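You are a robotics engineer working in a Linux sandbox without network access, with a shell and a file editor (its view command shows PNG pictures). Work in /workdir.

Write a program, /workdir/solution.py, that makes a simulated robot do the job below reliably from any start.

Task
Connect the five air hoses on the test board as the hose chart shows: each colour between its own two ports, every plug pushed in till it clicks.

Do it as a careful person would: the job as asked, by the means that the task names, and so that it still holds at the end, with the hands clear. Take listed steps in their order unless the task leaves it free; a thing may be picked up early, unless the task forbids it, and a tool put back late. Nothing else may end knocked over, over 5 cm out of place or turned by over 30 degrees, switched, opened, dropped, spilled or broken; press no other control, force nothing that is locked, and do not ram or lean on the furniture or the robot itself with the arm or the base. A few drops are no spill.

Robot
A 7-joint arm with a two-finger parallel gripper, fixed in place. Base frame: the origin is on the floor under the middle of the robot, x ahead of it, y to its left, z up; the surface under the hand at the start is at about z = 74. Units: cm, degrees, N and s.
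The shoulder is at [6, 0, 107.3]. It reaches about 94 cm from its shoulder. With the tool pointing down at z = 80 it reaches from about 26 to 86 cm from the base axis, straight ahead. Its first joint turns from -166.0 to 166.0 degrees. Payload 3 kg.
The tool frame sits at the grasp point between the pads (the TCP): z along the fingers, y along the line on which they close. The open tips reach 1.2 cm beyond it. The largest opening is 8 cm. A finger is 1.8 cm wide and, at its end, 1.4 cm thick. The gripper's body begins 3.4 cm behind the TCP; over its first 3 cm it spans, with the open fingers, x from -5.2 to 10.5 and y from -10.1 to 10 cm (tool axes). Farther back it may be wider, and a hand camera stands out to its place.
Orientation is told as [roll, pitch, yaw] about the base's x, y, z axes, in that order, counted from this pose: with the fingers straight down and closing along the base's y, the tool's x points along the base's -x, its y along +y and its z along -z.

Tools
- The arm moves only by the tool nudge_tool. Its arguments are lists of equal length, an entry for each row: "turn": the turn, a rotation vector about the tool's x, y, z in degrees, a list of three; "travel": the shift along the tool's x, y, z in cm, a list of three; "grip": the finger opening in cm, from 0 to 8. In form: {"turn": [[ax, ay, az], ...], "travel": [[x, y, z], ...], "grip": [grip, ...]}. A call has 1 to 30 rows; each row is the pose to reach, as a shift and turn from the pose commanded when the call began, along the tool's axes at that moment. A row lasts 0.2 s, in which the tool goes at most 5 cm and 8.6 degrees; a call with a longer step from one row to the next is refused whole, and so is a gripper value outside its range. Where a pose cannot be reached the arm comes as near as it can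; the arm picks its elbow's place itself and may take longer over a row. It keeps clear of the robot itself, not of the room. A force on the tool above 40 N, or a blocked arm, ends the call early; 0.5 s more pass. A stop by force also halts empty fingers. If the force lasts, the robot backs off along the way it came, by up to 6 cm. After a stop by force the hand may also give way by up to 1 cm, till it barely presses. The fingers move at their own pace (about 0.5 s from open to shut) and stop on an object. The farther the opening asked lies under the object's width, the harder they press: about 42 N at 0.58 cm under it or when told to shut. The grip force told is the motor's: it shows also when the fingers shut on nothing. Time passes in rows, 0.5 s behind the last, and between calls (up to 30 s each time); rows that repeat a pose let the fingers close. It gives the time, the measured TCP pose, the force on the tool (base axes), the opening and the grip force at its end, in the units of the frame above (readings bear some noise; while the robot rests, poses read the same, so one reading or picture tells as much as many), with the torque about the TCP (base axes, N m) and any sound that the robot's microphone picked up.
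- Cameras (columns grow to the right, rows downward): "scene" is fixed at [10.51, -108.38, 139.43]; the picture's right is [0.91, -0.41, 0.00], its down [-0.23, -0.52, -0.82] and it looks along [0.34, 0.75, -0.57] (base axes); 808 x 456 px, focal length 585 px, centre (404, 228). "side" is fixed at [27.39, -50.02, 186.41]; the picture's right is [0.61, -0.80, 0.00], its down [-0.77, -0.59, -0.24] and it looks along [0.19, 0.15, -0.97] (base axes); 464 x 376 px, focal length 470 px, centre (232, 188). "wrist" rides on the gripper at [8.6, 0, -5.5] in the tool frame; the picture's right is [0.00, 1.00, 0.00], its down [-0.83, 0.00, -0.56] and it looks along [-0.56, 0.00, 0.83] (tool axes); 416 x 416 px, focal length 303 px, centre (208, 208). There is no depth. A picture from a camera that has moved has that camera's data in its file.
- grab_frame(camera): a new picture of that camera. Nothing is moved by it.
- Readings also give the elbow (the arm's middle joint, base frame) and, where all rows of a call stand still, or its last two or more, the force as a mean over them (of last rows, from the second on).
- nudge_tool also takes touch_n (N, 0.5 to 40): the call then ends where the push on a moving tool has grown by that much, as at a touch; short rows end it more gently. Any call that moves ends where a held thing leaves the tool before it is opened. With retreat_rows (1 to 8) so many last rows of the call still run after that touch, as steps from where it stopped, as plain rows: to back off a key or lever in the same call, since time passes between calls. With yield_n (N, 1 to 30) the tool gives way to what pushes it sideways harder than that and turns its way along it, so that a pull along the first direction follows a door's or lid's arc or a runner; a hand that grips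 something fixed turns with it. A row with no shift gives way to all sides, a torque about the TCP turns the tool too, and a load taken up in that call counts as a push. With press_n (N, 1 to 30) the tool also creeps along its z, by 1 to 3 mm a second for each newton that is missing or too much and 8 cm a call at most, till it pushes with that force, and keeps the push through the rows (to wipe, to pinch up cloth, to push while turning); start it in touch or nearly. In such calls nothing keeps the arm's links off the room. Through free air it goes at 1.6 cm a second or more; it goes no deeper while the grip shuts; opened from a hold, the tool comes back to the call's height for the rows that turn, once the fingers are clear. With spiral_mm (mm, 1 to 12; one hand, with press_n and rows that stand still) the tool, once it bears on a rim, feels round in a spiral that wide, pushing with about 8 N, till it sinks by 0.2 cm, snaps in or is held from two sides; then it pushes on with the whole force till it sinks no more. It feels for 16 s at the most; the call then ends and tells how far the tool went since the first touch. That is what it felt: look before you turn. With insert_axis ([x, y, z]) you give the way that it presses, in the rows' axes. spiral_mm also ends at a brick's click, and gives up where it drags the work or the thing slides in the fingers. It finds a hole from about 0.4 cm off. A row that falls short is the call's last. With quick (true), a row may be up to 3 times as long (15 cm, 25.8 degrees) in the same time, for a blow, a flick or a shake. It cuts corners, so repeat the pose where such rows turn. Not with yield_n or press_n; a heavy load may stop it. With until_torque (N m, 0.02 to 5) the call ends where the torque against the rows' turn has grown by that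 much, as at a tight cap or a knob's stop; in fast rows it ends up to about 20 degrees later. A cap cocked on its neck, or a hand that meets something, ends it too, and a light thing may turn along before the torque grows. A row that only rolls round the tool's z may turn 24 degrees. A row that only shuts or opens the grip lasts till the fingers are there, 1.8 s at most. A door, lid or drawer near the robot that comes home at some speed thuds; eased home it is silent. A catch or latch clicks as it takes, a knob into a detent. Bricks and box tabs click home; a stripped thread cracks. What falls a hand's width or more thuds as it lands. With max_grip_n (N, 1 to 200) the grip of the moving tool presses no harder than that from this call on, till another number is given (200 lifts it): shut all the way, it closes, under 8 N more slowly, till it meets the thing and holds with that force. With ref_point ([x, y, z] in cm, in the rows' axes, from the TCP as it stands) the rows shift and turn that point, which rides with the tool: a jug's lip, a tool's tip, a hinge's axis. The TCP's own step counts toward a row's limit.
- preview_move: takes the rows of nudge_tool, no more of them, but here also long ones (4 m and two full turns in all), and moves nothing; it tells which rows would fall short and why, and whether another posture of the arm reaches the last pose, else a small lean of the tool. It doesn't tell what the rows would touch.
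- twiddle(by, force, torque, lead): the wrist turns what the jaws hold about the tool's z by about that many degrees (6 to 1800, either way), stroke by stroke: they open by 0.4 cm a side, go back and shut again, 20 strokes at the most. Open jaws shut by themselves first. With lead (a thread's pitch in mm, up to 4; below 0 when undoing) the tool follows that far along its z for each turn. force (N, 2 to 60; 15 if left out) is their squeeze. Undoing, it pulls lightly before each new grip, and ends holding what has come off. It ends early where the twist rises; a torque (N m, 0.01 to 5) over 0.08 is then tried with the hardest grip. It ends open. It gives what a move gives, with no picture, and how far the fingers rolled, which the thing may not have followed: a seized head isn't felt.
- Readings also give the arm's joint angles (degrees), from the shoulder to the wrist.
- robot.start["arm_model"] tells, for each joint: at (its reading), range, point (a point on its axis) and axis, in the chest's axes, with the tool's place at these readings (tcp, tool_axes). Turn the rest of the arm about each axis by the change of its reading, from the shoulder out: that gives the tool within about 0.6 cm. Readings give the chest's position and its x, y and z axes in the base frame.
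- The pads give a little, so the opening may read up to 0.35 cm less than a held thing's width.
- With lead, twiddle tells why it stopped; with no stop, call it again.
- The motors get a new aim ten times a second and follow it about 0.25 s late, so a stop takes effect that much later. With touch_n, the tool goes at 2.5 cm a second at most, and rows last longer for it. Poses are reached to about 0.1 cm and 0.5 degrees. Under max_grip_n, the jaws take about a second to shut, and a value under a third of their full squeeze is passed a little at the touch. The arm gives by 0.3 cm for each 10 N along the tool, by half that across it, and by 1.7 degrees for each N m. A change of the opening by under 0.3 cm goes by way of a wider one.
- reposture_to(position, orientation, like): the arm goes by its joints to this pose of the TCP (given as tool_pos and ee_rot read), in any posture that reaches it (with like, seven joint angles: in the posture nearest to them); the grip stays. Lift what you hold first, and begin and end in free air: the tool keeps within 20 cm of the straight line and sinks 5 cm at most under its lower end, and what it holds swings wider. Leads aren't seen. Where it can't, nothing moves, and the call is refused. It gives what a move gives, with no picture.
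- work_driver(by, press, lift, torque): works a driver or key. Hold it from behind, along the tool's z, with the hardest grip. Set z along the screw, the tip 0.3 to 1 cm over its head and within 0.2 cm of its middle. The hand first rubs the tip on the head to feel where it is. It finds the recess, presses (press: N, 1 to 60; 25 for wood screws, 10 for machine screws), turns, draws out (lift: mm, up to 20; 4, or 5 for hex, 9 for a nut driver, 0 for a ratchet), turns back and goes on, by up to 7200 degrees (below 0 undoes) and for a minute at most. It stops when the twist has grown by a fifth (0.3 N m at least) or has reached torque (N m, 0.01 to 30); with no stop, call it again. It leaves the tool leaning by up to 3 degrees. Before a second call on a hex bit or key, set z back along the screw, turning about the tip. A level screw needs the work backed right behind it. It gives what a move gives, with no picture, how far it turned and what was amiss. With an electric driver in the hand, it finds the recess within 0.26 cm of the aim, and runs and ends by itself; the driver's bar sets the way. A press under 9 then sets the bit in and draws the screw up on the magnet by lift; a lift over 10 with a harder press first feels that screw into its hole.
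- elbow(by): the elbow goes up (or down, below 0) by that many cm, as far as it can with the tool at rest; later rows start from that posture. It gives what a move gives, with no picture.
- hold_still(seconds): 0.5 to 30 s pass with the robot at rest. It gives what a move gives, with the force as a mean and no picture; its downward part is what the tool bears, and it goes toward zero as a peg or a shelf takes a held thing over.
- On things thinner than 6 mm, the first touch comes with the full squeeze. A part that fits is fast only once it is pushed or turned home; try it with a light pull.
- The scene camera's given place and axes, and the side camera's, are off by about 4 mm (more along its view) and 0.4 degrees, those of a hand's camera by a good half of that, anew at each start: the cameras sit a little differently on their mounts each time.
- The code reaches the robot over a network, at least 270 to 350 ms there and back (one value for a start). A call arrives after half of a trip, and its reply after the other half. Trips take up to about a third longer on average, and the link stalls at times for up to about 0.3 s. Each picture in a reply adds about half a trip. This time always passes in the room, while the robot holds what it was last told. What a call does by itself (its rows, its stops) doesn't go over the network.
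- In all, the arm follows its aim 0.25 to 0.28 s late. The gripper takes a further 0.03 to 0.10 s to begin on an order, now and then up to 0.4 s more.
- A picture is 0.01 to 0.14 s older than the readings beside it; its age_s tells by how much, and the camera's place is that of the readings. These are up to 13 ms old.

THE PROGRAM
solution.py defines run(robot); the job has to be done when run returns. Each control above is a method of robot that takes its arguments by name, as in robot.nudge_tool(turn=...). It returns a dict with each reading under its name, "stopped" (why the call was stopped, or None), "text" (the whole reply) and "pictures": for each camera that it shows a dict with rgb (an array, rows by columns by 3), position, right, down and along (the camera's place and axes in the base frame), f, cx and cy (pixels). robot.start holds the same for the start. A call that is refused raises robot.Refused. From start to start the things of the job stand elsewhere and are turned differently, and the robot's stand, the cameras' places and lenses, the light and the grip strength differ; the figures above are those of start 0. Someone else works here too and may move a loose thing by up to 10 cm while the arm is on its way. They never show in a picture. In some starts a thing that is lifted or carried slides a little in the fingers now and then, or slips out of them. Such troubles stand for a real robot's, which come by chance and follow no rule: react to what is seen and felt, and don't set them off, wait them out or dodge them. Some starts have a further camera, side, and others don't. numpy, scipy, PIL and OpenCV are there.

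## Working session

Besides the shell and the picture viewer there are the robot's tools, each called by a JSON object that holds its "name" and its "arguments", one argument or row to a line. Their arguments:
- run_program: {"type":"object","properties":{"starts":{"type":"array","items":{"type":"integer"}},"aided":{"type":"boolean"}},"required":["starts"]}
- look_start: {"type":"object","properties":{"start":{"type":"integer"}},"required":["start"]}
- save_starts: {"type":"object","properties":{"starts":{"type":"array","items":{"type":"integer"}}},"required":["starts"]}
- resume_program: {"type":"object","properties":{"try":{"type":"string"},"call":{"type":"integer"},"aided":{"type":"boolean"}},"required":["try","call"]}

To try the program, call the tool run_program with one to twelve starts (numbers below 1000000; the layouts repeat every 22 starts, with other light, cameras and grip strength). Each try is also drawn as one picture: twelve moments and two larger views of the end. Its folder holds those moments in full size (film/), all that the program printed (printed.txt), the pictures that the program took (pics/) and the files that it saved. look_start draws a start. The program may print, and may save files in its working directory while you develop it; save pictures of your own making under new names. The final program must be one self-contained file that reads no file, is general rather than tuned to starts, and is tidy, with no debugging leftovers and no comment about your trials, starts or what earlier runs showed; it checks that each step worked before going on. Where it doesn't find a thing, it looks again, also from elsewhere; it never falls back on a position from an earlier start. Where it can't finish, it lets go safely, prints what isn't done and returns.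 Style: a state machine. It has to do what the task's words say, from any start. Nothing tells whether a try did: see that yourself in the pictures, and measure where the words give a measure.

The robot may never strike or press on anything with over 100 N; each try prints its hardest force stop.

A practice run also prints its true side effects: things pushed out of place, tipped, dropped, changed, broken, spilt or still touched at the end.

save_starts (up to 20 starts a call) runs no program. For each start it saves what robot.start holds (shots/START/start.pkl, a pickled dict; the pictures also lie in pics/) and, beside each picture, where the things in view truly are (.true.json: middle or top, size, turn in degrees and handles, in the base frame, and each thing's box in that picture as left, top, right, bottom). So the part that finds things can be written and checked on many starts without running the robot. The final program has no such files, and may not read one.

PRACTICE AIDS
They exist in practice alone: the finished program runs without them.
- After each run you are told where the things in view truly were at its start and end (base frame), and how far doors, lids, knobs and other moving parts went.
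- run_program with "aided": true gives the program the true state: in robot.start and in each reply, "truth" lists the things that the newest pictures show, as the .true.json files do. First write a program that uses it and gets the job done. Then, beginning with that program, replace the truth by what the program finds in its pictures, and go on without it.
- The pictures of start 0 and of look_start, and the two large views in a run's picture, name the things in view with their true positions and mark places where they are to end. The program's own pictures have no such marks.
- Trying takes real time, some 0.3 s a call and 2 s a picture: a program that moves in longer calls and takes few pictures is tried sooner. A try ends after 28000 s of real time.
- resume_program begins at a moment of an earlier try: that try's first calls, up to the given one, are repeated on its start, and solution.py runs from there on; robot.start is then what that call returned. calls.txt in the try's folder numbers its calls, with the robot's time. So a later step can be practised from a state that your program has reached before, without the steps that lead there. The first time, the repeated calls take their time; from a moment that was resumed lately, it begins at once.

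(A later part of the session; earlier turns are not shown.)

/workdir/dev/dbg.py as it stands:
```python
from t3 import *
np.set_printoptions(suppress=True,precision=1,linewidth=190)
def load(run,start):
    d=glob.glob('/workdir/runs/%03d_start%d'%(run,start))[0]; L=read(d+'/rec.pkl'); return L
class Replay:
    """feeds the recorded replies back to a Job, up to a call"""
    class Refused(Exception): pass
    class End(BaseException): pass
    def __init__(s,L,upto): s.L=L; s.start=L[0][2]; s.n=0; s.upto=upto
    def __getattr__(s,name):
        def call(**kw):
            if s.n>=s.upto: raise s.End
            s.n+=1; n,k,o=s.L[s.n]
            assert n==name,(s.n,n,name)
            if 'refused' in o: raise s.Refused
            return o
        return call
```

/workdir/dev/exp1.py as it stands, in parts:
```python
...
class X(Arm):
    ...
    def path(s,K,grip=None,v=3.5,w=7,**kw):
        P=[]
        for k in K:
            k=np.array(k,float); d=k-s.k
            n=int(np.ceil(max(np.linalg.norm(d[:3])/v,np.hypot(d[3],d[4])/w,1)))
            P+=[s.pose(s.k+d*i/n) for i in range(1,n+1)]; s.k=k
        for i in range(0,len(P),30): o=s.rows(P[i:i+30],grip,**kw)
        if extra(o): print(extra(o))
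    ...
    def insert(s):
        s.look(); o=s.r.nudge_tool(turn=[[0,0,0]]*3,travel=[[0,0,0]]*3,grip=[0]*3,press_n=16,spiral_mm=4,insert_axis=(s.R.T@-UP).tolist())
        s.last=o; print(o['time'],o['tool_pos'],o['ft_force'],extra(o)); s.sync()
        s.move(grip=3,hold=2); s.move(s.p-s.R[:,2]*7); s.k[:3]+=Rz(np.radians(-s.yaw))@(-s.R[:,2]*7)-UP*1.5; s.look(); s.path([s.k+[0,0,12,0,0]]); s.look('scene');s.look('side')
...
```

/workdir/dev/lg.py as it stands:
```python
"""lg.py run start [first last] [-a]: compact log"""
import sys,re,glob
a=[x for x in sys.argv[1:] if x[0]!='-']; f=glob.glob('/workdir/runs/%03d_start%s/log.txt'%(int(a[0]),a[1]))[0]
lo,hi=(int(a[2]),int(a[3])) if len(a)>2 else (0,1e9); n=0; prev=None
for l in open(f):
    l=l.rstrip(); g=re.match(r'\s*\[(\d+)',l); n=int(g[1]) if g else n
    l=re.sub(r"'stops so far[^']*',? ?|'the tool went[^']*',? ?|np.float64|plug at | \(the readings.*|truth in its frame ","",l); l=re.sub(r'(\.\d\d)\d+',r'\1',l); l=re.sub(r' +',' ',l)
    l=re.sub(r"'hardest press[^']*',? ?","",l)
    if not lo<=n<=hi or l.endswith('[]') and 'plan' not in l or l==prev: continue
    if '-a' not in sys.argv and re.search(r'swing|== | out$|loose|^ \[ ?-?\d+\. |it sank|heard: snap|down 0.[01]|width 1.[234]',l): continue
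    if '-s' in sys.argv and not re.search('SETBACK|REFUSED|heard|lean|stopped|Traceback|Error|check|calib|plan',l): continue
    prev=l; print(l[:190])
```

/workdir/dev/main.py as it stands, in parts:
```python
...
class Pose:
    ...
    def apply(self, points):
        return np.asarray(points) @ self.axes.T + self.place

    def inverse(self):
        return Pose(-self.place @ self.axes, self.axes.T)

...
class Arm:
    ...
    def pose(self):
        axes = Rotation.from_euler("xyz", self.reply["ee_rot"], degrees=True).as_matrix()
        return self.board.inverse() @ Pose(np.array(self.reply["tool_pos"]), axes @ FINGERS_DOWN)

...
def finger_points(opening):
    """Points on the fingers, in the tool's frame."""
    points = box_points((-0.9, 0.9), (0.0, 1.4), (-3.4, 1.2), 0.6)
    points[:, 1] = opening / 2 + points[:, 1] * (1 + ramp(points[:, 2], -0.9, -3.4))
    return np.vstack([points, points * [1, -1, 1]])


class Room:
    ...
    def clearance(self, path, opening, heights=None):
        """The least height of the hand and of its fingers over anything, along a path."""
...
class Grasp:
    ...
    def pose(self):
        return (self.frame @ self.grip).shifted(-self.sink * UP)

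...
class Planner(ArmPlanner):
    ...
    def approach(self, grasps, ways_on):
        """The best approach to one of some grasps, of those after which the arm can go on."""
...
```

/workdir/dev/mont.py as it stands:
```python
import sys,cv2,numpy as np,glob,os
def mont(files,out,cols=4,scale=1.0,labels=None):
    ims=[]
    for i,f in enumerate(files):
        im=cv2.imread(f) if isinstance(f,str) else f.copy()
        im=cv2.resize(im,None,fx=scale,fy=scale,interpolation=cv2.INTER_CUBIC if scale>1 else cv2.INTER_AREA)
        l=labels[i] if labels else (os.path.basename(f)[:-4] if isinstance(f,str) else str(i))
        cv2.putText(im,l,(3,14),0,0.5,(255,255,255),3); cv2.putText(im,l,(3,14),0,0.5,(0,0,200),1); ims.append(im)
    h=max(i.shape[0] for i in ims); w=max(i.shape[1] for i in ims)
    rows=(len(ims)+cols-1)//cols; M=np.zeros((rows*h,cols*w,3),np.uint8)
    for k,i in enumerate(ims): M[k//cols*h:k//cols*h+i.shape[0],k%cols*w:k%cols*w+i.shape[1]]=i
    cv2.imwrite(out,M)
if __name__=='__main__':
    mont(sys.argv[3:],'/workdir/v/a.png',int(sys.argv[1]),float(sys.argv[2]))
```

```bash
cd /workdir/dev; export OMP_NUM_THREADS=1; python ins.py 22; cat > t30.py <<'E'
import pickle,numpy as np
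np.set_printoptions(precision=2,suppress=True)
T=[t for t in pickle.load(open('ins.pkl','rb')) if t['p']]
for t in sorted(T,key=lambda t:t['port']):
    m0,m1=t['m'][0],t['m'][1]; p=t['p'][0]
    print('%-10s %2d sl%2d d%.2f pit%3d sink%.1f | z %5.2f %5.2f tail %5.2f %5.2f w %.2f %.2f | port0 %5.2f %5.2f end %5.2f %5.2f %5.2f tilt%3d %s n=%d'%(t['port'],t['id'][1],t['slant'],t['depth'],t['pitch'],t['sink'],m0[1][2],m1[1][2],m0[0][1],m1[0][1],m0[2],m1[2],p[0][1],p[0][2],*p[1],p[2],'ok' if p[3] else 'ag' if p[4] else 'XX',len(t['p'])))
E
python t30.py
```

```text
AIR 1       0 sl55 d0.96 pit  0 sink0.0 | z  0.03  0.00 tail  0.15   nan w 1.34 1.34 | port0 -0.02  0.07 end  1.25  0.08  0.07 tilt  0 ok n=1
AIR 1      10 sl42 d0.96 pit  0 sink0.0 | z  0.07  0.07 tail  0.00  0.23 w 1.39 1.38 | port0 -0.02  0.05 end  1.03 -0.00  0.05 tilt  0 ok n=1
AIR 1      11 sl49 d0.96 pit  0 sink0.0 | z -0.07 -0.09 tail -0.09   nan w 1.39 1.39 | port0  0.02  0.10 end  1.29  0.00  0.05 tilt -1 ok n=1
AIR 1      12 sl42 d0.96 pit  0 sink0.0 | z  0.17  0.20 tail  0.19  0.44 w 1.40 1.39 | port0  0.01 -0.03 end  1.36 -0.00  0.19 tilt  1 ok n=1
AIR 1      13 sl46 d0.96 pit  0 sink0.0 | z -0.10 -0.02 tail -0.08 -0.14 w 1.37 1.36 | port0  0.11  0.08 end  1.36  0.07  0.02 tilt -2 ok n=1
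AIR 1      14 sl42 d0.96 pit  0 sink0.0 | z -0.04 -0.04 tail -0.07   nan w 1.34 1.34 | port0 -0.07  0.00 end  1.15  0.03 -0.07 tilt  0 ok n=1
AIR 1      15 sl42 d0.96 pit  0 sink0.0 | z  0.07  0.03 tail  0.07  0.06 w 1.33 1.33 | port0 -0.10  0.18 end  1.18 -0.11  0.12 tilt  0 ok n=1
AIR 1       8 sl42 d0.96 pit  0 sink0.0 | z  0.02 -0.00 tail  0.27  0.66 w 1.33 1.34 | port0 -0.01  0.09 end  1.29 -0.00  0.08 tilt  2 ok n=1
AIR 2       0 sl46 d0.75 pit 16 sink0.0 | z  0.00 -0.03 tail -0.16 -0.05 w 1.37 1.37 | port0  0.01  0.09 end  1.13 -0.09  0.05 tilt -2 ok n=1
AIR 2      10 sl46 d0.75 pit 19 sink0.0 | z -0.08 -0.13 tail -0.08 -0.03 w 1.36 1.36 | port0  0.04 -0.00 end  0.94  0.02 -0.04 tilt -1 ok n=1
AIR 2      11 sl46 d0.75 pit 15 sink0.0 | z  0.00 -0.02 tail  0.13  0.19 w 1.41 1.36 | port0 -0.02  0.08 end  1.67 -0.05 -0.01 tilt  0 ag n=1
AIR 2      12 sl46 d0.75 pit 14 sink0.0 | z  0.12 -0.03 tail  0.02  0.12 w 1.38 1.33 | port0 -0.04 -0.01 end  1.38  0.08  0.01 tilt -1 ok n=1
AIR 2      13 sl46 d0.75 pit  9 sink0.0 | z -0.21 -0.21 tail -0.14 -0.26 w 1.39 1.39 | port0  0.02  0.05 end  1.35 -0.02 -0.08 tilt -3 ok n=1
AIR 2      14 sl46 d0.75 pit 14 sink0.0 | z -0.16 -0.15 tail -0.22 -0.12 w 1.37 1.37 | port0 -0.08  0.18 end  1.25 -0.01 -0.05 tilt -3 ok n=1
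AIR 2      15 sl46 d0.75 pit 14 sink0.0 | z  0.02 -0.02 tail -0.14 -0.08 w 1.39 1.39 | port0 -0.01  0.07 end  1.70 -0.04 -0.01 tilt -2 ok n=1
AIR 2       8 sl46 d0.75 pit 12 sink0.0 | z  0.07  0.02 tail  0.08  0.08 w 1.34 1.34 | port0 -0.00  0.05 end  1.33 -0.12  0.08 tilt -1 ok n=1
LIFT A      0 sl42 d0.96 pit 17 sink0.0 | z  0.09  0.05 tail  0.05  0.12 w 1.35 1.35 | port0  0.05  0.11 end  1.35  0.03  0.11 tilt  0 ok n=1
LIFT A     10 sl42 d0.96 pit 17 sink0.0 | z  0.01  0.01 tail -0.17 -0.10 w 1.38 1.38 | port0 -0.03  0.12 end  1.26  0.02  0.09 tilt  0 ok n=1
LIFT A     11 sl42 d0.96 pit 17 sink0.0 | z -0.13 -0.26 tail -0.03 -0.03 w 1.39 1.35 | port0 -0.06  0.16 end  1.85  0.35  0.26 tilt  0 XX n=6
LIFT A     12 sl42 d0.96 pit 16 sink0.0 | z -0.02 -0.01 tail  0.13  0.33 w 1.40 1.40 | port0 -0.03  0.10 end  1.38  0.03  0.07 tilt  0 ok n=1
LIFT A     13 sl42 d0.96 pit 19 sink0.0 | z  0.00  0.06 tail -0.02 -0.09 w 1.36 1.36 | port0 -0.09  0.07 end  1.28  0.04  0.19 tilt  0 ok n=1
LIFT A     14 sl42 d0.96 pit 16 sink0.0 | z  0.07  0.12 tail -0.12 -0.12 w 1.38 1.38 | port0 -0.04  0.05 end  1.39  0.00  0.20 tilt  0 ok n=1
LIFT A     15 sl42 d0.96 pit 17 sink0.0 | z  0.04  0.05 tail  0.06 -0.01 w 1.36 1.36 | port0 -0.00  0.05 end  1.71 -0.07 -0.09 tilt -1 ok n=1
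LIFT P      0 sl42 d0.96 pit  7 sink0.0 | z -0.00  0.02 tail  0.06   nan w 1.35 1.35 | port0 -0.04  0.09 end  1.35  0.10  0.11 tilt  0 ok n=1
LIFT P     10 sl42 d0.96 pit  0 sink0.0 | z  0.05  0.03 tail  0.09  0.22 w 1.38 1.38 | port0 -0.00 -0.03 end  1.27 -0.02 -0.01 tilt  0 ok n=1
LIFT P     11 sl42 d0.96 pit  0 sink0.0 | z -0.09 -0.07 tail -0.04  0.51 w 1.39 1.39 | port0 -0.07  0.07 end  1.13 -0.01  0.02 tilt  1 ok n=1
LIFT P     12 sl42 d0.96 pit  0 sink0.0 | z -0.04 -0.02 tail  0.06  0.44 w 1.38 1.38 | port0  0.02  0.07 end  1.38  0.00  0.04 tilt  1 ok n=1
LIFT P     13 sl42 d0.96 pit  0 sink0.0 | z -0.08 -0.11 tail -0.16 -0.10 w 1.38 1.37 | port0  0.13  0.18 end  1.23  0.02 -0.03 tilt -1 ok n=1
LIFT P     14 sl42 d0.96 pit  0 sink0.0 | z  0.02  0.04 tail -0.01  0.10 w 1.35 1.35 | port0  0.10  0.11 end  1.19  0.04  0.07 tilt  0 ok n=1
LIFT P     15 sl42 d0.96 pit  0 sink0.0 | z  0.13  0.18 tail  0.16  0.22 w 1.37 1.37 | port0 -0.02  0.03 end  1.41 -0.09  0.33 tilt  0 ok n=1
LIFT P      8 sl42 d0.96 pit  0 sink0.0 | z -0.11 -0.04 tail  0.06  0.05 w 1.38 1.38 | port0 -0.09  0.03 end  1.25  0.01  0.06 tilt  0 ok n=1
LIFT UP     0 sl42 d0.96 pit  0 sink0.0 | z  0.03  0.02 tail  0.12  0.05 w 1.35 1.35 | port0  0.03  0.07 end  1.28 -0.09  0.13 tilt  0 ok n=1
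LIFT UP    10 sl42 d0.96 pit  0 sink0.0 | z  0.19  0.21 tail  0.14  0.20 w 1.39 1.38 | port0 -0.14 -0.01 end  1.18 -0.04  0.21 tilt  0 ok n=1
LIFT UP    11 sl42 d0.96 pit  0 sink0.0 | z -0.03 -0.04 tail  0.06  0.06 w 1.41 1.40 | port0  0.06  0.14 end  1.52  0.00  0.10 tilt  0 ag n=1
LIFT UP    12 sl46 d0.96 pit  0 sink0.0 | z  0.09  0.02 tail  0.01 -0.15 w 1.36 1.36 | port0 -0.03  0.11 end  1.12  0.03  0.29 tilt -1 ok n=1
LIFT UP    13 sl42 d0.96 pit  0 sink0.0 | z  0.00  0.02 tail  0.06 -0.15 w 1.38 1.37 | port0  0.13  0.12 end  1.38  0.01  0.16 tilt -1 ok n=1
LIFT UP    14 sl49 d0.96 pit  0 sink0.0 | z  0.10  0.05 tail -0.07 -0.07 w 1.37 1.37 | port0  0.02 -0.18 end  1.30 -0.05  0.15 tilt -1 ok n=1
LIFT UP    15 sl42 d0.96 pit  0 sink0.0 | z  0.19  0.17 tail  0.20  0.20 w 1.36 1.36 | port0  0.03  0.06 end  1.27  0.05  0.03 tilt  0 ok n=1
LIFT UP     8 sl42 d0.96 pit  0 sink0.0 | z  0.13  0.07 tail  0.11  0.25 w 1.36 1.36 | port0  0.02 -0.01 end  1.19 -0.01  0.06 tilt  0 ok n=1
PUSH A      0 sl46 d0.75 pit 19 sink0.0 | z  0.01 -0.05 tail  0.02  0.02 w 1.39 1.36 | port0  0.03  0.03 end  1.36  0.04 -0.00 tilt -1 ok n=1
PUSH A     10 sl46 d0.75 pit 25 sink0.0 | z -0.19 -0.18 tail -0.32 -0.32 w 1.28 1.28 | port0  0.01  0.09 end  1.31  0.01 -0.08 tilt -3 ok n=1
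PUSH A     11 sl46 d0.75 pit 19 sink0.0 | z -0.25 -0.19 tail -0.16 -0.16 w 1.25 1.25 | port0  0.15  0.01 end  1.02  0.03 -0.16 tilt -2 ok n=1
PUSH A     12 sl37 d0.75 pit 16 sink0.0 | z -0.22 -0.24 tail -0.28 -0.46 w 1.38 1.21 | port0  0.08  0.17 end  1.16  0.06 -0.12 tilt -4 ok n=1
PUSH A     13 sl55 d0.96 pit 17 sink0.0 | z -0.10 -0.02 tail -0.06 -0.06 w 1.37 1.36 | port0 -0.05  0.03 end  1.33  0.07 -0.07 tilt -2 ok n=1
PUSH A     14 sl37 d0.75 pit 15 sink0.0 | z -0.24 -0.21 tail -0.75 -0.67 w 1.35 1.35 | port0  0.03  0.23 end  1.09 -0.00  0.03 tilt -7 ok n=1
PUSH A     15 sl46 d0.75 pit 28 sink0.0 | z -0.05 -0.05 tail -0.12 -0.07 w 1.33 1.32 | port0 -0.01  0.10 end  1.08 -0.08 -0.10 tilt -2 ok n=1
PUSH A      8 sl46 d0.75 pit 31 sink0.0 | z -0.09 -0.26 tail -0.05 -0.15 w 1.35 1.20 | port0 -0.19  0.16 end  1.15 -0.06 -0.24 tilt -3 ok n=1
PUSH B      0 sl46 d0.75 pit 18 sink0.0 | z -0.13 -0.20 tail -0.54 -0.60 w 1.34 1.34 | port0  0.02  0.08 end  1.58  0.06  0.01 tilt -6 ag n=1
PUSH B     10 sl46 d0.75 pit 15 sink0.0 | z -0.11 -0.14 tail -0.16 -0.16 w 1.40 1.41 | port0 -0.01  0.14 end  1.14  0.01 -0.01 tilt -3 ok n=1
PUSH B     11 sl46 d0.75 pit 20 sink0.0 | z -0.19 -0.09 tail -0.42 -0.42 w 1.32 1.32 | port0 -0.01  0.11 end  1.01 -0.01 -0.08 tilt -5 ok n=1
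PUSH B     12 sl46 d0.75 pit 17 sink0.0 | z -0.06 -0.10 tail -0.09   nan w 1.37 1.36 | port0 -0.08  0.14 end  1.38  0.06 -0.00 tilt -3 ok n=1
PUSH B     13 sl46 d0.75 pit 16 sink0.0 | z -0.05 -0.07 tail -0.50 -0.50 w 1.38 1.38 | port0 -0.02  0.05 end  1.61  0.04  0.20 tilt -6 ok n=1
PUSH B     14 sl46 d0.75 pit 11 sink0.0 | z  0.06  0.06 tail -0.17 -0.17 w 1.36 1.36 | port0  0.05  0.12 end  1.20 -0.01  0.13 tilt -3 ok n=1
PUSH B     15 sl46 d0.75 pit 16 sink0.0 | z -0.01 -0.04 tail -0.12 -0.07 w 1.39 1.36 | port0 -0.02  0.13 end  1.11 -0.07 -0.00 tilt -2 ok n=1
PUSH B      8 sl46 d0.75 pit 17 sink0.0 | z -0.04 -0.07 tail -0.10  0.06 w 1.38 1.34 | port0  0.03  0.19 end  1.18 -0.02  0.03 tilt -1 ok n=1
PUSH P      0 sl46 d0.75 pit 14 sink0.0 | z -0.05 -0.05 tail -0.06   nan w 1.23 1.23 | port0 -0.04  0.15 end  1.05 -0.00 -0.01 tilt -3 ok n=1
PUSH P     10 sl46 d0.75 pit 13 sink0.0 | z  0.14  0.16 tail -0.04   nan w 1.39 1.39 | port0  0.12  0.15 end  1.47 -0.02  0.18 tilt -3 ok n=1
PUSH P     11 sl46 d0.75 pit 16 sink0.0 | z  0.15  0.17 tail  0.01   nan w 1.36 1.36 | port0 -0.03  0.09 end  1.79 -0.00  0.13 tilt -2 ok n=1
PUSH P     12 sl49 d0.96 pit  0 sink0.0 | z  0.01  0.03 tail  0.02  0.10 w 1.21 1.21 | port0 -0.04  0.09 end  1.01  0.04  0.07 tilt  0 ok n=1
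PUSH P     13 sl55 d0.96 pit 10 sink0.0 | z -0.15 -0.16 tail -0.25 -0.29 w 1.23 1.23 | port0 -0.00  0.21 end  1.44  0.05 -0.12 tilt -3 ok n=1
PUSH P     15 sl55 d0.96 pit  0 sink0.0 | z  0.04  0.09 tail -0.01  0.16 w 1.34 1.34 | port0 -0.03  0.14 end  1.37  0.48  0.61 tilt  0 XX n=2
PUSH P      8 sl46 d0.75 pit  8 sink0.0 | z -0.12 -0.37 tail -0.09   nan w 1.32 1.21 | port0  0.05  0.11 end  1.30 -0.09 -0.38 tilt -3 ok n=1
PUSHER IN   0 sl42 d0.96 pit  0 sink0.0 | z  0.08  0.05 tail  0.19  0.12 w 1.35 1.35 | port0  0.01  0.14 end  1.28 -0.10  0.13 tilt  0 ok n=1
PUSHER IN  10 sl42 d0.96 pit  0 sink0.0 | z  0.20  0.15 tail  0.20  0.19 w 1.42 1.41 | port0  0.08  0.04 end  1.15 -0.00  0.12 tilt  0 ok n=1
PUSHER IN  11 sl42 d0.96 pit  0 sink0.0 | z  0.08  0.03 tail  0.16  0.03 w 1.42 1.41 | port0 -0.09  0.32 end  1.12 -0.03  0.21 tilt  0 ok n=1
PUSHER IN  12 sl42 d0.96 pit  0 sink0.0 | z -0.01  0.02 tail  0.04 -0.10 w 1.38 1.37 | port0  0.01  0.08 end  1.18  0.03  0.14 tilt -1 ok n=1
PUSHER IN  13 sl42 d0.96 pit  0 sink0.0 | z  0.03  0.07 tail  0.03 -0.11 w 1.37 1.36 | port0 -0.01  0.22 end  1.12 -0.00  0.20 tilt -1 ok n=1
PUSHER IN  14 sl42 d0.96 pit  0 sink0.0 | z -0.02 -0.02 tail  0.00  0.00 w 1.38 1.37 | port0  0.02  0.11 end  1.28 -0.03  0.07 tilt -1 ok n=1
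PUSHER IN  15 sl42 d0.96 pit  0 sink0.0 | z  0.08  0.06 tail  0.08  0.08 w 1.34 1.34 | port0 -0.03 -0.03 end  1.29  0.05 -0.06 tilt  0 ok n=1
PUSHER IN   8 sl42 d0.96 pit  0 sink0.0 | z  0.01  0.04 tail  0.04  0.11 w 1.37 1.37 | port0 -0.07  0.26 end  1.12 -0.04 -0.05 tilt  0 ok n=1
PUSHER OUT  0 sl42 d0.96 pit  0 sink0.0 | z  0.00 -0.02 tail  0.04  0.04 w 1.34 1.34 | port0  0.02  0.10 end  1.24 -0.05  0.11 tilt  0 ok n=1
PUSHER OUT 10 sl42 d0.96 pit  0 sink0.0 | z  0.17  0.12 tail -0.06 -0.06 w 1.39 1.39 | port0  0.03  0.13 end  1.08  0.00  0.34 tilt -1 ok n=1
PUSHER OUT 11 sl42 d0.96 pit  0 sink0.0 | z  0.00  0.03 tail  0.12 -0.02 w 1.36 1.36 | port0  0.08 -0.11 end  1.26 -0.36 -0.63 tilt  0 XX n=2
PUSHER OUT 12 sl42 d0.96 pit  0 sink0.0 | z -0.04 -0.09 tail  0.04  0.10 w 1.40 1.40 | port0 -0.00  0.21 end  1.18  0.03  0.09 tilt  0 ok n=1
PUSHER OUT 13 sl42 d0.96 pit  0 sink0.0 | z  0.14  0.18 tail  0.12  0.18 w 1.39 1.39 | port0  0.08  0.04 end  1.27 -0.01  0.29 tilt  0 ok n=1
PUSHER OUT 14 sl42 d0.96 pit  0 sink0.0 | z  0.13  0.11 tail  0.18  0.24 w 1.37 1.36 | port0  0.09 -0.05 end  1.32 -0.00  0.08 tilt  1 ok n=1
PUSHER OUT 15 sl42 d0.96 pit  0 sink0.0 | z  0.18  0.11 tail  0.28  0.22 w 1.37 1.37 | port0  0.02  0.13 end  1.37  0.06  0.09 tilt  0 ok n=1
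PUSHER OUT  8 sl42 d0.96 pit  0 sink0.0 | z  0.09  0.11 tail  0.12  0.19 w 1.35 1.35 | port0  0.01 -0.02 end  1.22 -0.03  0.01 tilt  0 ok n=1
```

```bash
cd /workdir/dev; export OMP_NUM_THREADS=1; cat snap.py; cat > t31.py <<'E'
import snap,dbg,sys
from main import *
J=snap.load(22,14,292); print(J.at)
R=J.room; g=J.approach.grasp; print(g.plug,g.opening,g.pinches,g.cost)
im=np.zeros(R.bare.shape+(3,),np.uint8); im[R.bare]=(90,60,60); im[R.supply]=(255,255,255); im[R.hoses['blue']]=(255,120,0); im[R.tall]=(0,0,160)
P=g.pose.apply(finger_points(g.opening)); 
for p in P[P[:,2]<1.0]: im[int(round((p[1]+68)*4)),int(round((p[0]+32)*4))]=(0,255,0)
c=im[(20+68)*4:(60+68)*4,(-10+32)*4:(30+32)*4][::-1]
cv2.imwrite('../v/a.png',cv2.resize(c,None,fx=4,fy=4,interpolation=cv2.INTER_NEAREST))
print(R.clearance([g.pose],g.opening), P[:,2].min())
E
python t31.py
```

```text
"""snapshots of a Job at each state; load(run,start,call) gives the Job as it was at the last state begun at or before that call"""
import pickle,zlib,glob,copy,numpy as np
MAPS=('bare','covered','tall','supply','hoses','ceiling','standing')
def dump(job,n,name,f):
    a=job.arm; slim=lambda r:{k:v for k,v in r.items() if k!='pictures'}
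    d=dict(job={k:v for k,v in vars(job).items() if k not in('arm','room','planner')},room={k:getattr(job.room,k) for k in MAPS},loose=job.planner.loose,
      arm=dict(reply=slim(a.reply),board=a.board,mount=a.mount,opening=a.opening,aim=a.aim,pops=a.pops),start=slim(a.robot.start))
    pickle.dump((n,name,zlib.compress(pickle.dumps(d),1)),f); f.flush()
class Fake:
    def __init__(s,start): s.start=start
def load(run,start,call,state=None):
    import main
    f=open(glob.glob('/workdir/runs/%03d_start%d/snap.pkl'%(run,start))[0],'rb'); best=None
    while True:
        try: n,name,z=pickle.load(f)
        except EOFError: break
        if n<=call and (state is None or name==state): best=n,name,z
    d=pickle.loads(zlib.decompress(best[2])); J=main.Job(Fake(d['start'])); vars(J).update(d['job']); vars(J.arm).update(d['arm']); vars(J.room).update(d['room'])
    if J.step: J.step=next(s for s in main.STEPS if s.port==J.step.port)
    J.room.set_standing(J.room.standing); J.planner.loose=d['loose']; J.at=best[:2]; return J
(291, 'take')
blue plug at [ 8.7 45.9  0.9] 2.3 False 5.0
0.26004382490808653 0.4263833167199593
```

View /workdir/v/a.png

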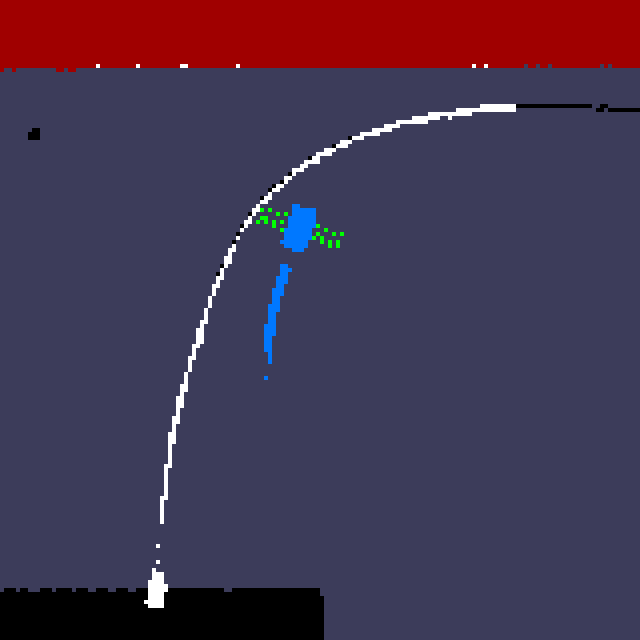

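```bash
cd /workdir/dev; export OMP_NUM_THREADS=1; ls ../runs/022_start8/film; python lg.py 22 8 75 88 -a | cut -c1-200; cat > t32.py <<'E'
import snap,dbg,sys,glob
from main import *
from mont import mont
L=dbg.load(22,8); J=snap.load(22,8,80); B=J.arm.board.inverse()
for c in range(74,100):
    o=L[c][2]
    if o.get('truth') and o.get('pictures'):
        print(c,round(o.get('time',0)),list(o['pictures']),[(B.apply(t['centre']).round(1).tolist()) for t in o['truth'] if t['name']=='green hose plug'])
fs=sorted(glob.glob('../runs/022_start8/film/*'))
ims=[cv2.imread(f) for f in fs[3:5]]
mont([i[100:456,250:600] for i in ims],'../v/a.png',2,2.0)
E
python t32.py
```

```text
00_0s.png
01_45s.png
02_89s.png
03_141s.png
04_225s.png
05_338s.png
06_418s.png
07_533s.png
08_601s.png
09_725s.png
10_822s.png
11_892s.png
[75] held 0.0 0.11 1.36 | [-0. -0.02 0.13]
[75] == carry 132.1 LIFT UP
[76] swing [109. 10. -15. 92. -1. 79. 98.] [[ 80. 25. -54. 81. 5. 80. 46.]] 137.7
[77] lay green [ -7.7 -35.6 0.9] -87.5
[78] == push 147.5 LIFT UP
[79] held 0.0 0.25 1.36 | [-0.06 0. 0.07]
 [81 nudge_tool t=154.1] ['heard: snap', 'stopped in row 3: it sank and bears again, or is held from two sides; the commanded pose is now the measured one']
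[81] pushed [0. 0.05 1.19] aside 0.05 tip 0.08 tail 0.13 True [-0.8 -0.2 5.5] 154.1
[81] == let_go 154.1 LIFT UP
[85] stands [-0.08 0.05 1.17] 0.95 | [-0.13 0.01 0.04]
[87] out
[87] == next_step 162.6 LIFT UP
[87] == find_plug 162.6 LIFT P
[87] swing [ 164. 42. -110. 136. -2. 46. 74.] [[121. 22. -57. 99. -29. 52. 12.]
 [ 86. 17. -1. 91. -29. 90. -57.]] 162.6
75 0 ['wrist'] [[24.7, 41.7, 0.7], [23.1, 6.9, 0.6]]
79 0 ['wrist'] [[-4.5, -9.5, 9.4], [-19.5, -16.1, -8.4]]
85 0 ['wrist'] [[-4.5, -9.2, 6.8], [-19.7, -16.8, -10.2]]
87 0 ['scene'] [[-4.5, -9.2, 6.8], [-19.7, -16.8, -10.2]]
91 0 ['wrist'] [[-4.5, -9.2, 6.8], [-19.7, -16.8, -10.2]]
94 0 ['wrist'] [[-4.5, -9.2, 6.8], [-19.7, -16.8, -10.2]]
97 0 ['wrist'] [[-4.5, -9.2, 6.8], [-19.7, -16.8, -10.2]]
```

View /workdir/v/a.png

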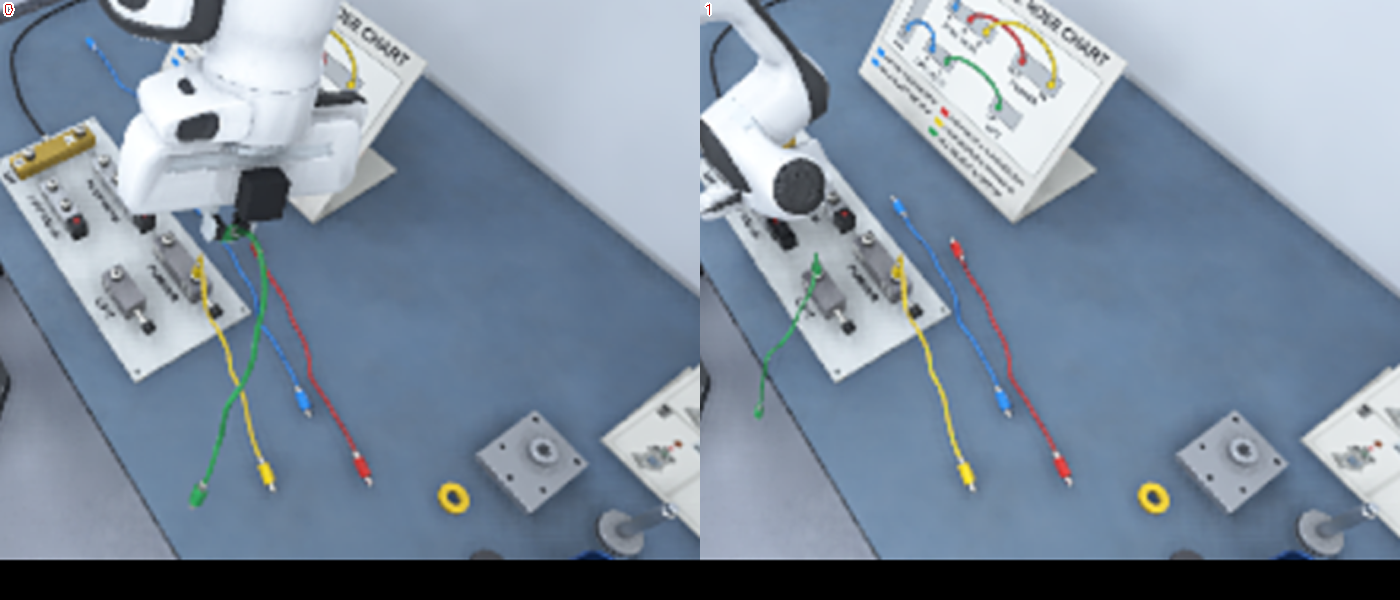

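```bash
cd /workdir; sed -n 74,82p runs/022_start8/calls.txt | cut -c1-160; cp solution.py dev/sol_wrap.py; cat > solution.py <<'E'
import sys; sys.path.insert(0,'/workdir/dev')
import numpy as np, snap
def run(robot):
    B=snap.load(22,8,80).arm.board.inverse()
    for k in range(14):
        o=robot.grab_frame(camera='scene')
        print(o.get('time'),[(B.apply(t['centre']).round(1).tolist()) for t in o['truth'] if t['name']=='green hose plug'])
E
```

```text
74 132.1 s nudge_tool
75 132.4 s grab_frame
76 137.7 s nudge_tool
77 141.1 s reposture_to
78 147.5 s nudge_tool
79 147.9 s grab_frame
80 149.9 s nudge_tool
81 154.1 s nudge_tool
82 155.8 s nudge_tool
```

{"name": "resume_program", "arguments": {
  "try": "022_start8",
  "call": 77,
  "aided": true
}}

```text
start 8: the program ran to its end; ended at 143 s after 14 calls; force stops 0; side effects: test hose4 a is still touched; picture: runs/023_start8/film.png
truly, at the start (base frame, cm): blue air hose middle [49.9, 53.3, 74.4]; blue hose plug middle [32.8, 56.0, 74.6], turned 83.0 degrees; blue hose plug middle [66.9, 49.3, 74.6], turned 73.0 degrees; blue air hose middle [6.4, 61.0, 74.4]; blue hose plug middle [-11.0, 61.0, 74.6], turned 90.0 degrees; blue hose plug middle [23.8, 61.0, 74.6], turned 90.0 degrees; red air hose middle [60.9, 54.5, 74.4]; red hose plug middle [44.1, 58.9, 74.6], turned 75.0 degrees; red hose plug middle [77.8, 50.0, 74.6], turned 75.0 degrees; yellow air hose middle [9.2, 56.9, 74.4]; yellow hose plug middle [-8.2, 56.6, 74.6], turned 91.0 degrees; yellow hose plug middle [26.6, 57.2, 74.6], turned 91.0 degrees; green air hose middle [5.2, 65.4, 74.4]; green hose plug middle [-12.1, 66.2, 74.6], turned 87.0 degrees; green hose plug middle [22.6, 64.6, 74.6],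 turned 87.0 degrees
truly, at the end (base frame, cm): blue air hose middle [49.9, 53.3, 74.4]; blue hose plug middle [32.8, 56.0, 74.6], turned 83.0 degrees; blue hose plug middle [66.9, 49.3, 74.6], turned 73.0 degrees; blue air hose middle [6.4, 60.9, 74.4]; blue hose plug middle [-11.0, 61.0, 74.6], turned 90.0 degrees; blue hose plug middle [23.8, 61.0, 74.6], turned 91.0 degrees; red air hose middle [60.9, 54.5, 74.4]; red hose plug middle [44.1, 58.9, 74.6], turned 75.0 degrees; red hose plug middle [77.8, 50.0, 74.6], turned 75.0 degrees; yellow air hose middle [56.7, 42.2, 81.6]; yellow hose plug middle [45.2, 46.5, 80.8], turned 6.0 degrees; yellow hose plug middle [71.6, 37.1, 75.0], turned 41.0 degrees; green air hose middle [68.7, 36.5, 109.4]; green hose plug middle [60.8, 36.3, 117.0], turned 11.0 degrees; green hose plug middle [72.0, 37.8, 92.7], turned 39.0 degrees
None [[-5.3, -31.3, 43.0], [-1.5, -50.4, 22.5]]
None [[-5.3, -31.2, 43.0], [-14.4, -31.8, 19.9]]
None [[-5.3, -31.2, 43.0], [0.3, -48.3, 21.6]]
None [[-5.3, -31.2, 43.0], [-13.1, -35.0, 19.0]]
None [[-5.3, -31.2, 43.0], [-2.3, -44.4, 19.4]]
None [[-5.3, -31.2, 43.0], [-9.1, -39.6, 18.3]]
None [[-5.3, -31.2, 43.0], [-7.7, -36.4, 17.9]]
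None [[-5.3, -31.2, 43.0], [-5.3, -43.1, 18.9]]
None [[-5.3, -31.2, 43.0], [-9.5, -36.0, 18.1]]
None [[-5.3, -31.2, 43.0], [-3.5, -45.5, 19.7]]
None [[-5.3, -31.2, 43.0], [-9.8, -33.7, 18.3]]
None [[-5.3, -31.2, 43.0], [-4.8, -46.3, 20.0]]
None [[-5.3, -31.2, 43.0], [-6.5, -34.5, 17.9]]
None [[-5.3, -31.2, 43.0], [-8.2, -44.5, 19.4]]
```

```bash
cd /workdir; cat > solution.py <<'E'
import sys; sys.path.insert(0,'/workdir/dev')
import numpy as np, snap
def run(robot):
    B=snap.load(22,8,80).arm.board.inverse()
    for k in range(5):
        t=robot.hold_still(seconds=5)['time']; P=[]
        for j in range(7):
            o=robot.grab_frame(camera='scene')
            P+=[p for p in [B.apply(t['centre']) for t in o['truth'] if t['name']=='green hose plug'] if p[2]<30]
        P=np.array(P); print(t,P.mean(0).round(1),P.std(0).round(1))
E
```

```text
(no output)
```

{"name": "resume_program", "arguments": {
  "try": "022_start8",
  "call": 77,
  "aided": true
}}

```text
start 8: the program ran to its end; ended at 183 s after 40 calls; force stops 0; side effects: test hose4 a is still touched; picture: runs/024_start8/film.png
truly, at the start (base frame, cm): blue air hose middle [49.9, 53.3, 74.4]; blue hose plug middle [32.8, 56.0, 74.6], turned 83.0 degrees; blue hose plug middle [66.9, 49.3, 74.6], turned 73.0 degrees; blue air hose middle [6.4, 61.0, 74.4]; blue hose plug middle [-11.0, 61.0, 74.6], turned 90.0 degrees; blue hose plug middle [23.8, 61.0, 74.6], turned 90.0 degrees; red air hose middle [60.9, 54.5, 74.4]; red hose plug middle [44.1, 58.9, 74.6], turned 75.0 degrees; red hose plug middle [77.8, 50.0, 74.6], turned 75.0 degrees; yellow air hose middle [9.2, 56.9, 74.4]; yellow hose plug middle [-8.2, 56.6, 74.6], turned 91.0 degrees; yellow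 hose plug middle [26.6, 57.2, 74.6], turned 91.0 degrees; green air hose middle [5.2, 65.4, 74.4]; green hose plug middle [-12.1, 66.2, 74.6], turned 87.0 degrees; green hose plug middle [22.6, 64.6, 74.6], turned 87.0 degrees
truly, at the end (base frame, cm): blue air hose middle [49.9, 53.3, 74.4]; blue hose plug middle [32.8, 56.0, 74.6], turned 83.0 degrees; blue hose plug middle [66.9, 49.3, 74.6], turned 73.0 degrees; blue air hose middle [6.4, 60.9, 74.4]; blue hose plug middle [-11.0, 61.0, 74.6], turned 90.0 degrees; blue hose plug middle [23.8, 61.0, 74.6], turned 91.0 degrees; red air hose middle [60.9, 54.5, 74.4]; red hose plug middle [44.1, 58.9, 74.6], turned 75.0 degrees; red hose plug middle [77.8, 50.0, 74.6], turned 75.0 degrees; yellow air hose middle [56.7, 42.2, 81.6]; yellow hose plug middle [45.2, 46.5, 80.8], turned 6.0 degrees; yellow hose plug middle [71.6, 37.1, 75.0], turned 41.0 degrees; green air hose middle [67.8, 35.1, 108.9]; green hose plug middle [60.8, 36.3, 117.0], turned 10.0 degrees; green hose plug middle [69.5, 34.7, 91.9], turned 32.0 degrees
141.4 [ -6.8 -40.5  18.4] [2.5 3.5 0.7]
150.9 [ -7.  -40.   18.1] [0.8 1.5 0.2]
160.3 [ -6.9 -39.9  17.9] [0. 0. 0.]
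169.7 [ -6.9 -39.9  17.9] [0. 0. 0.]
179.0 [ -6.9 -39.9  17.9] [0. 0. 0.]
```

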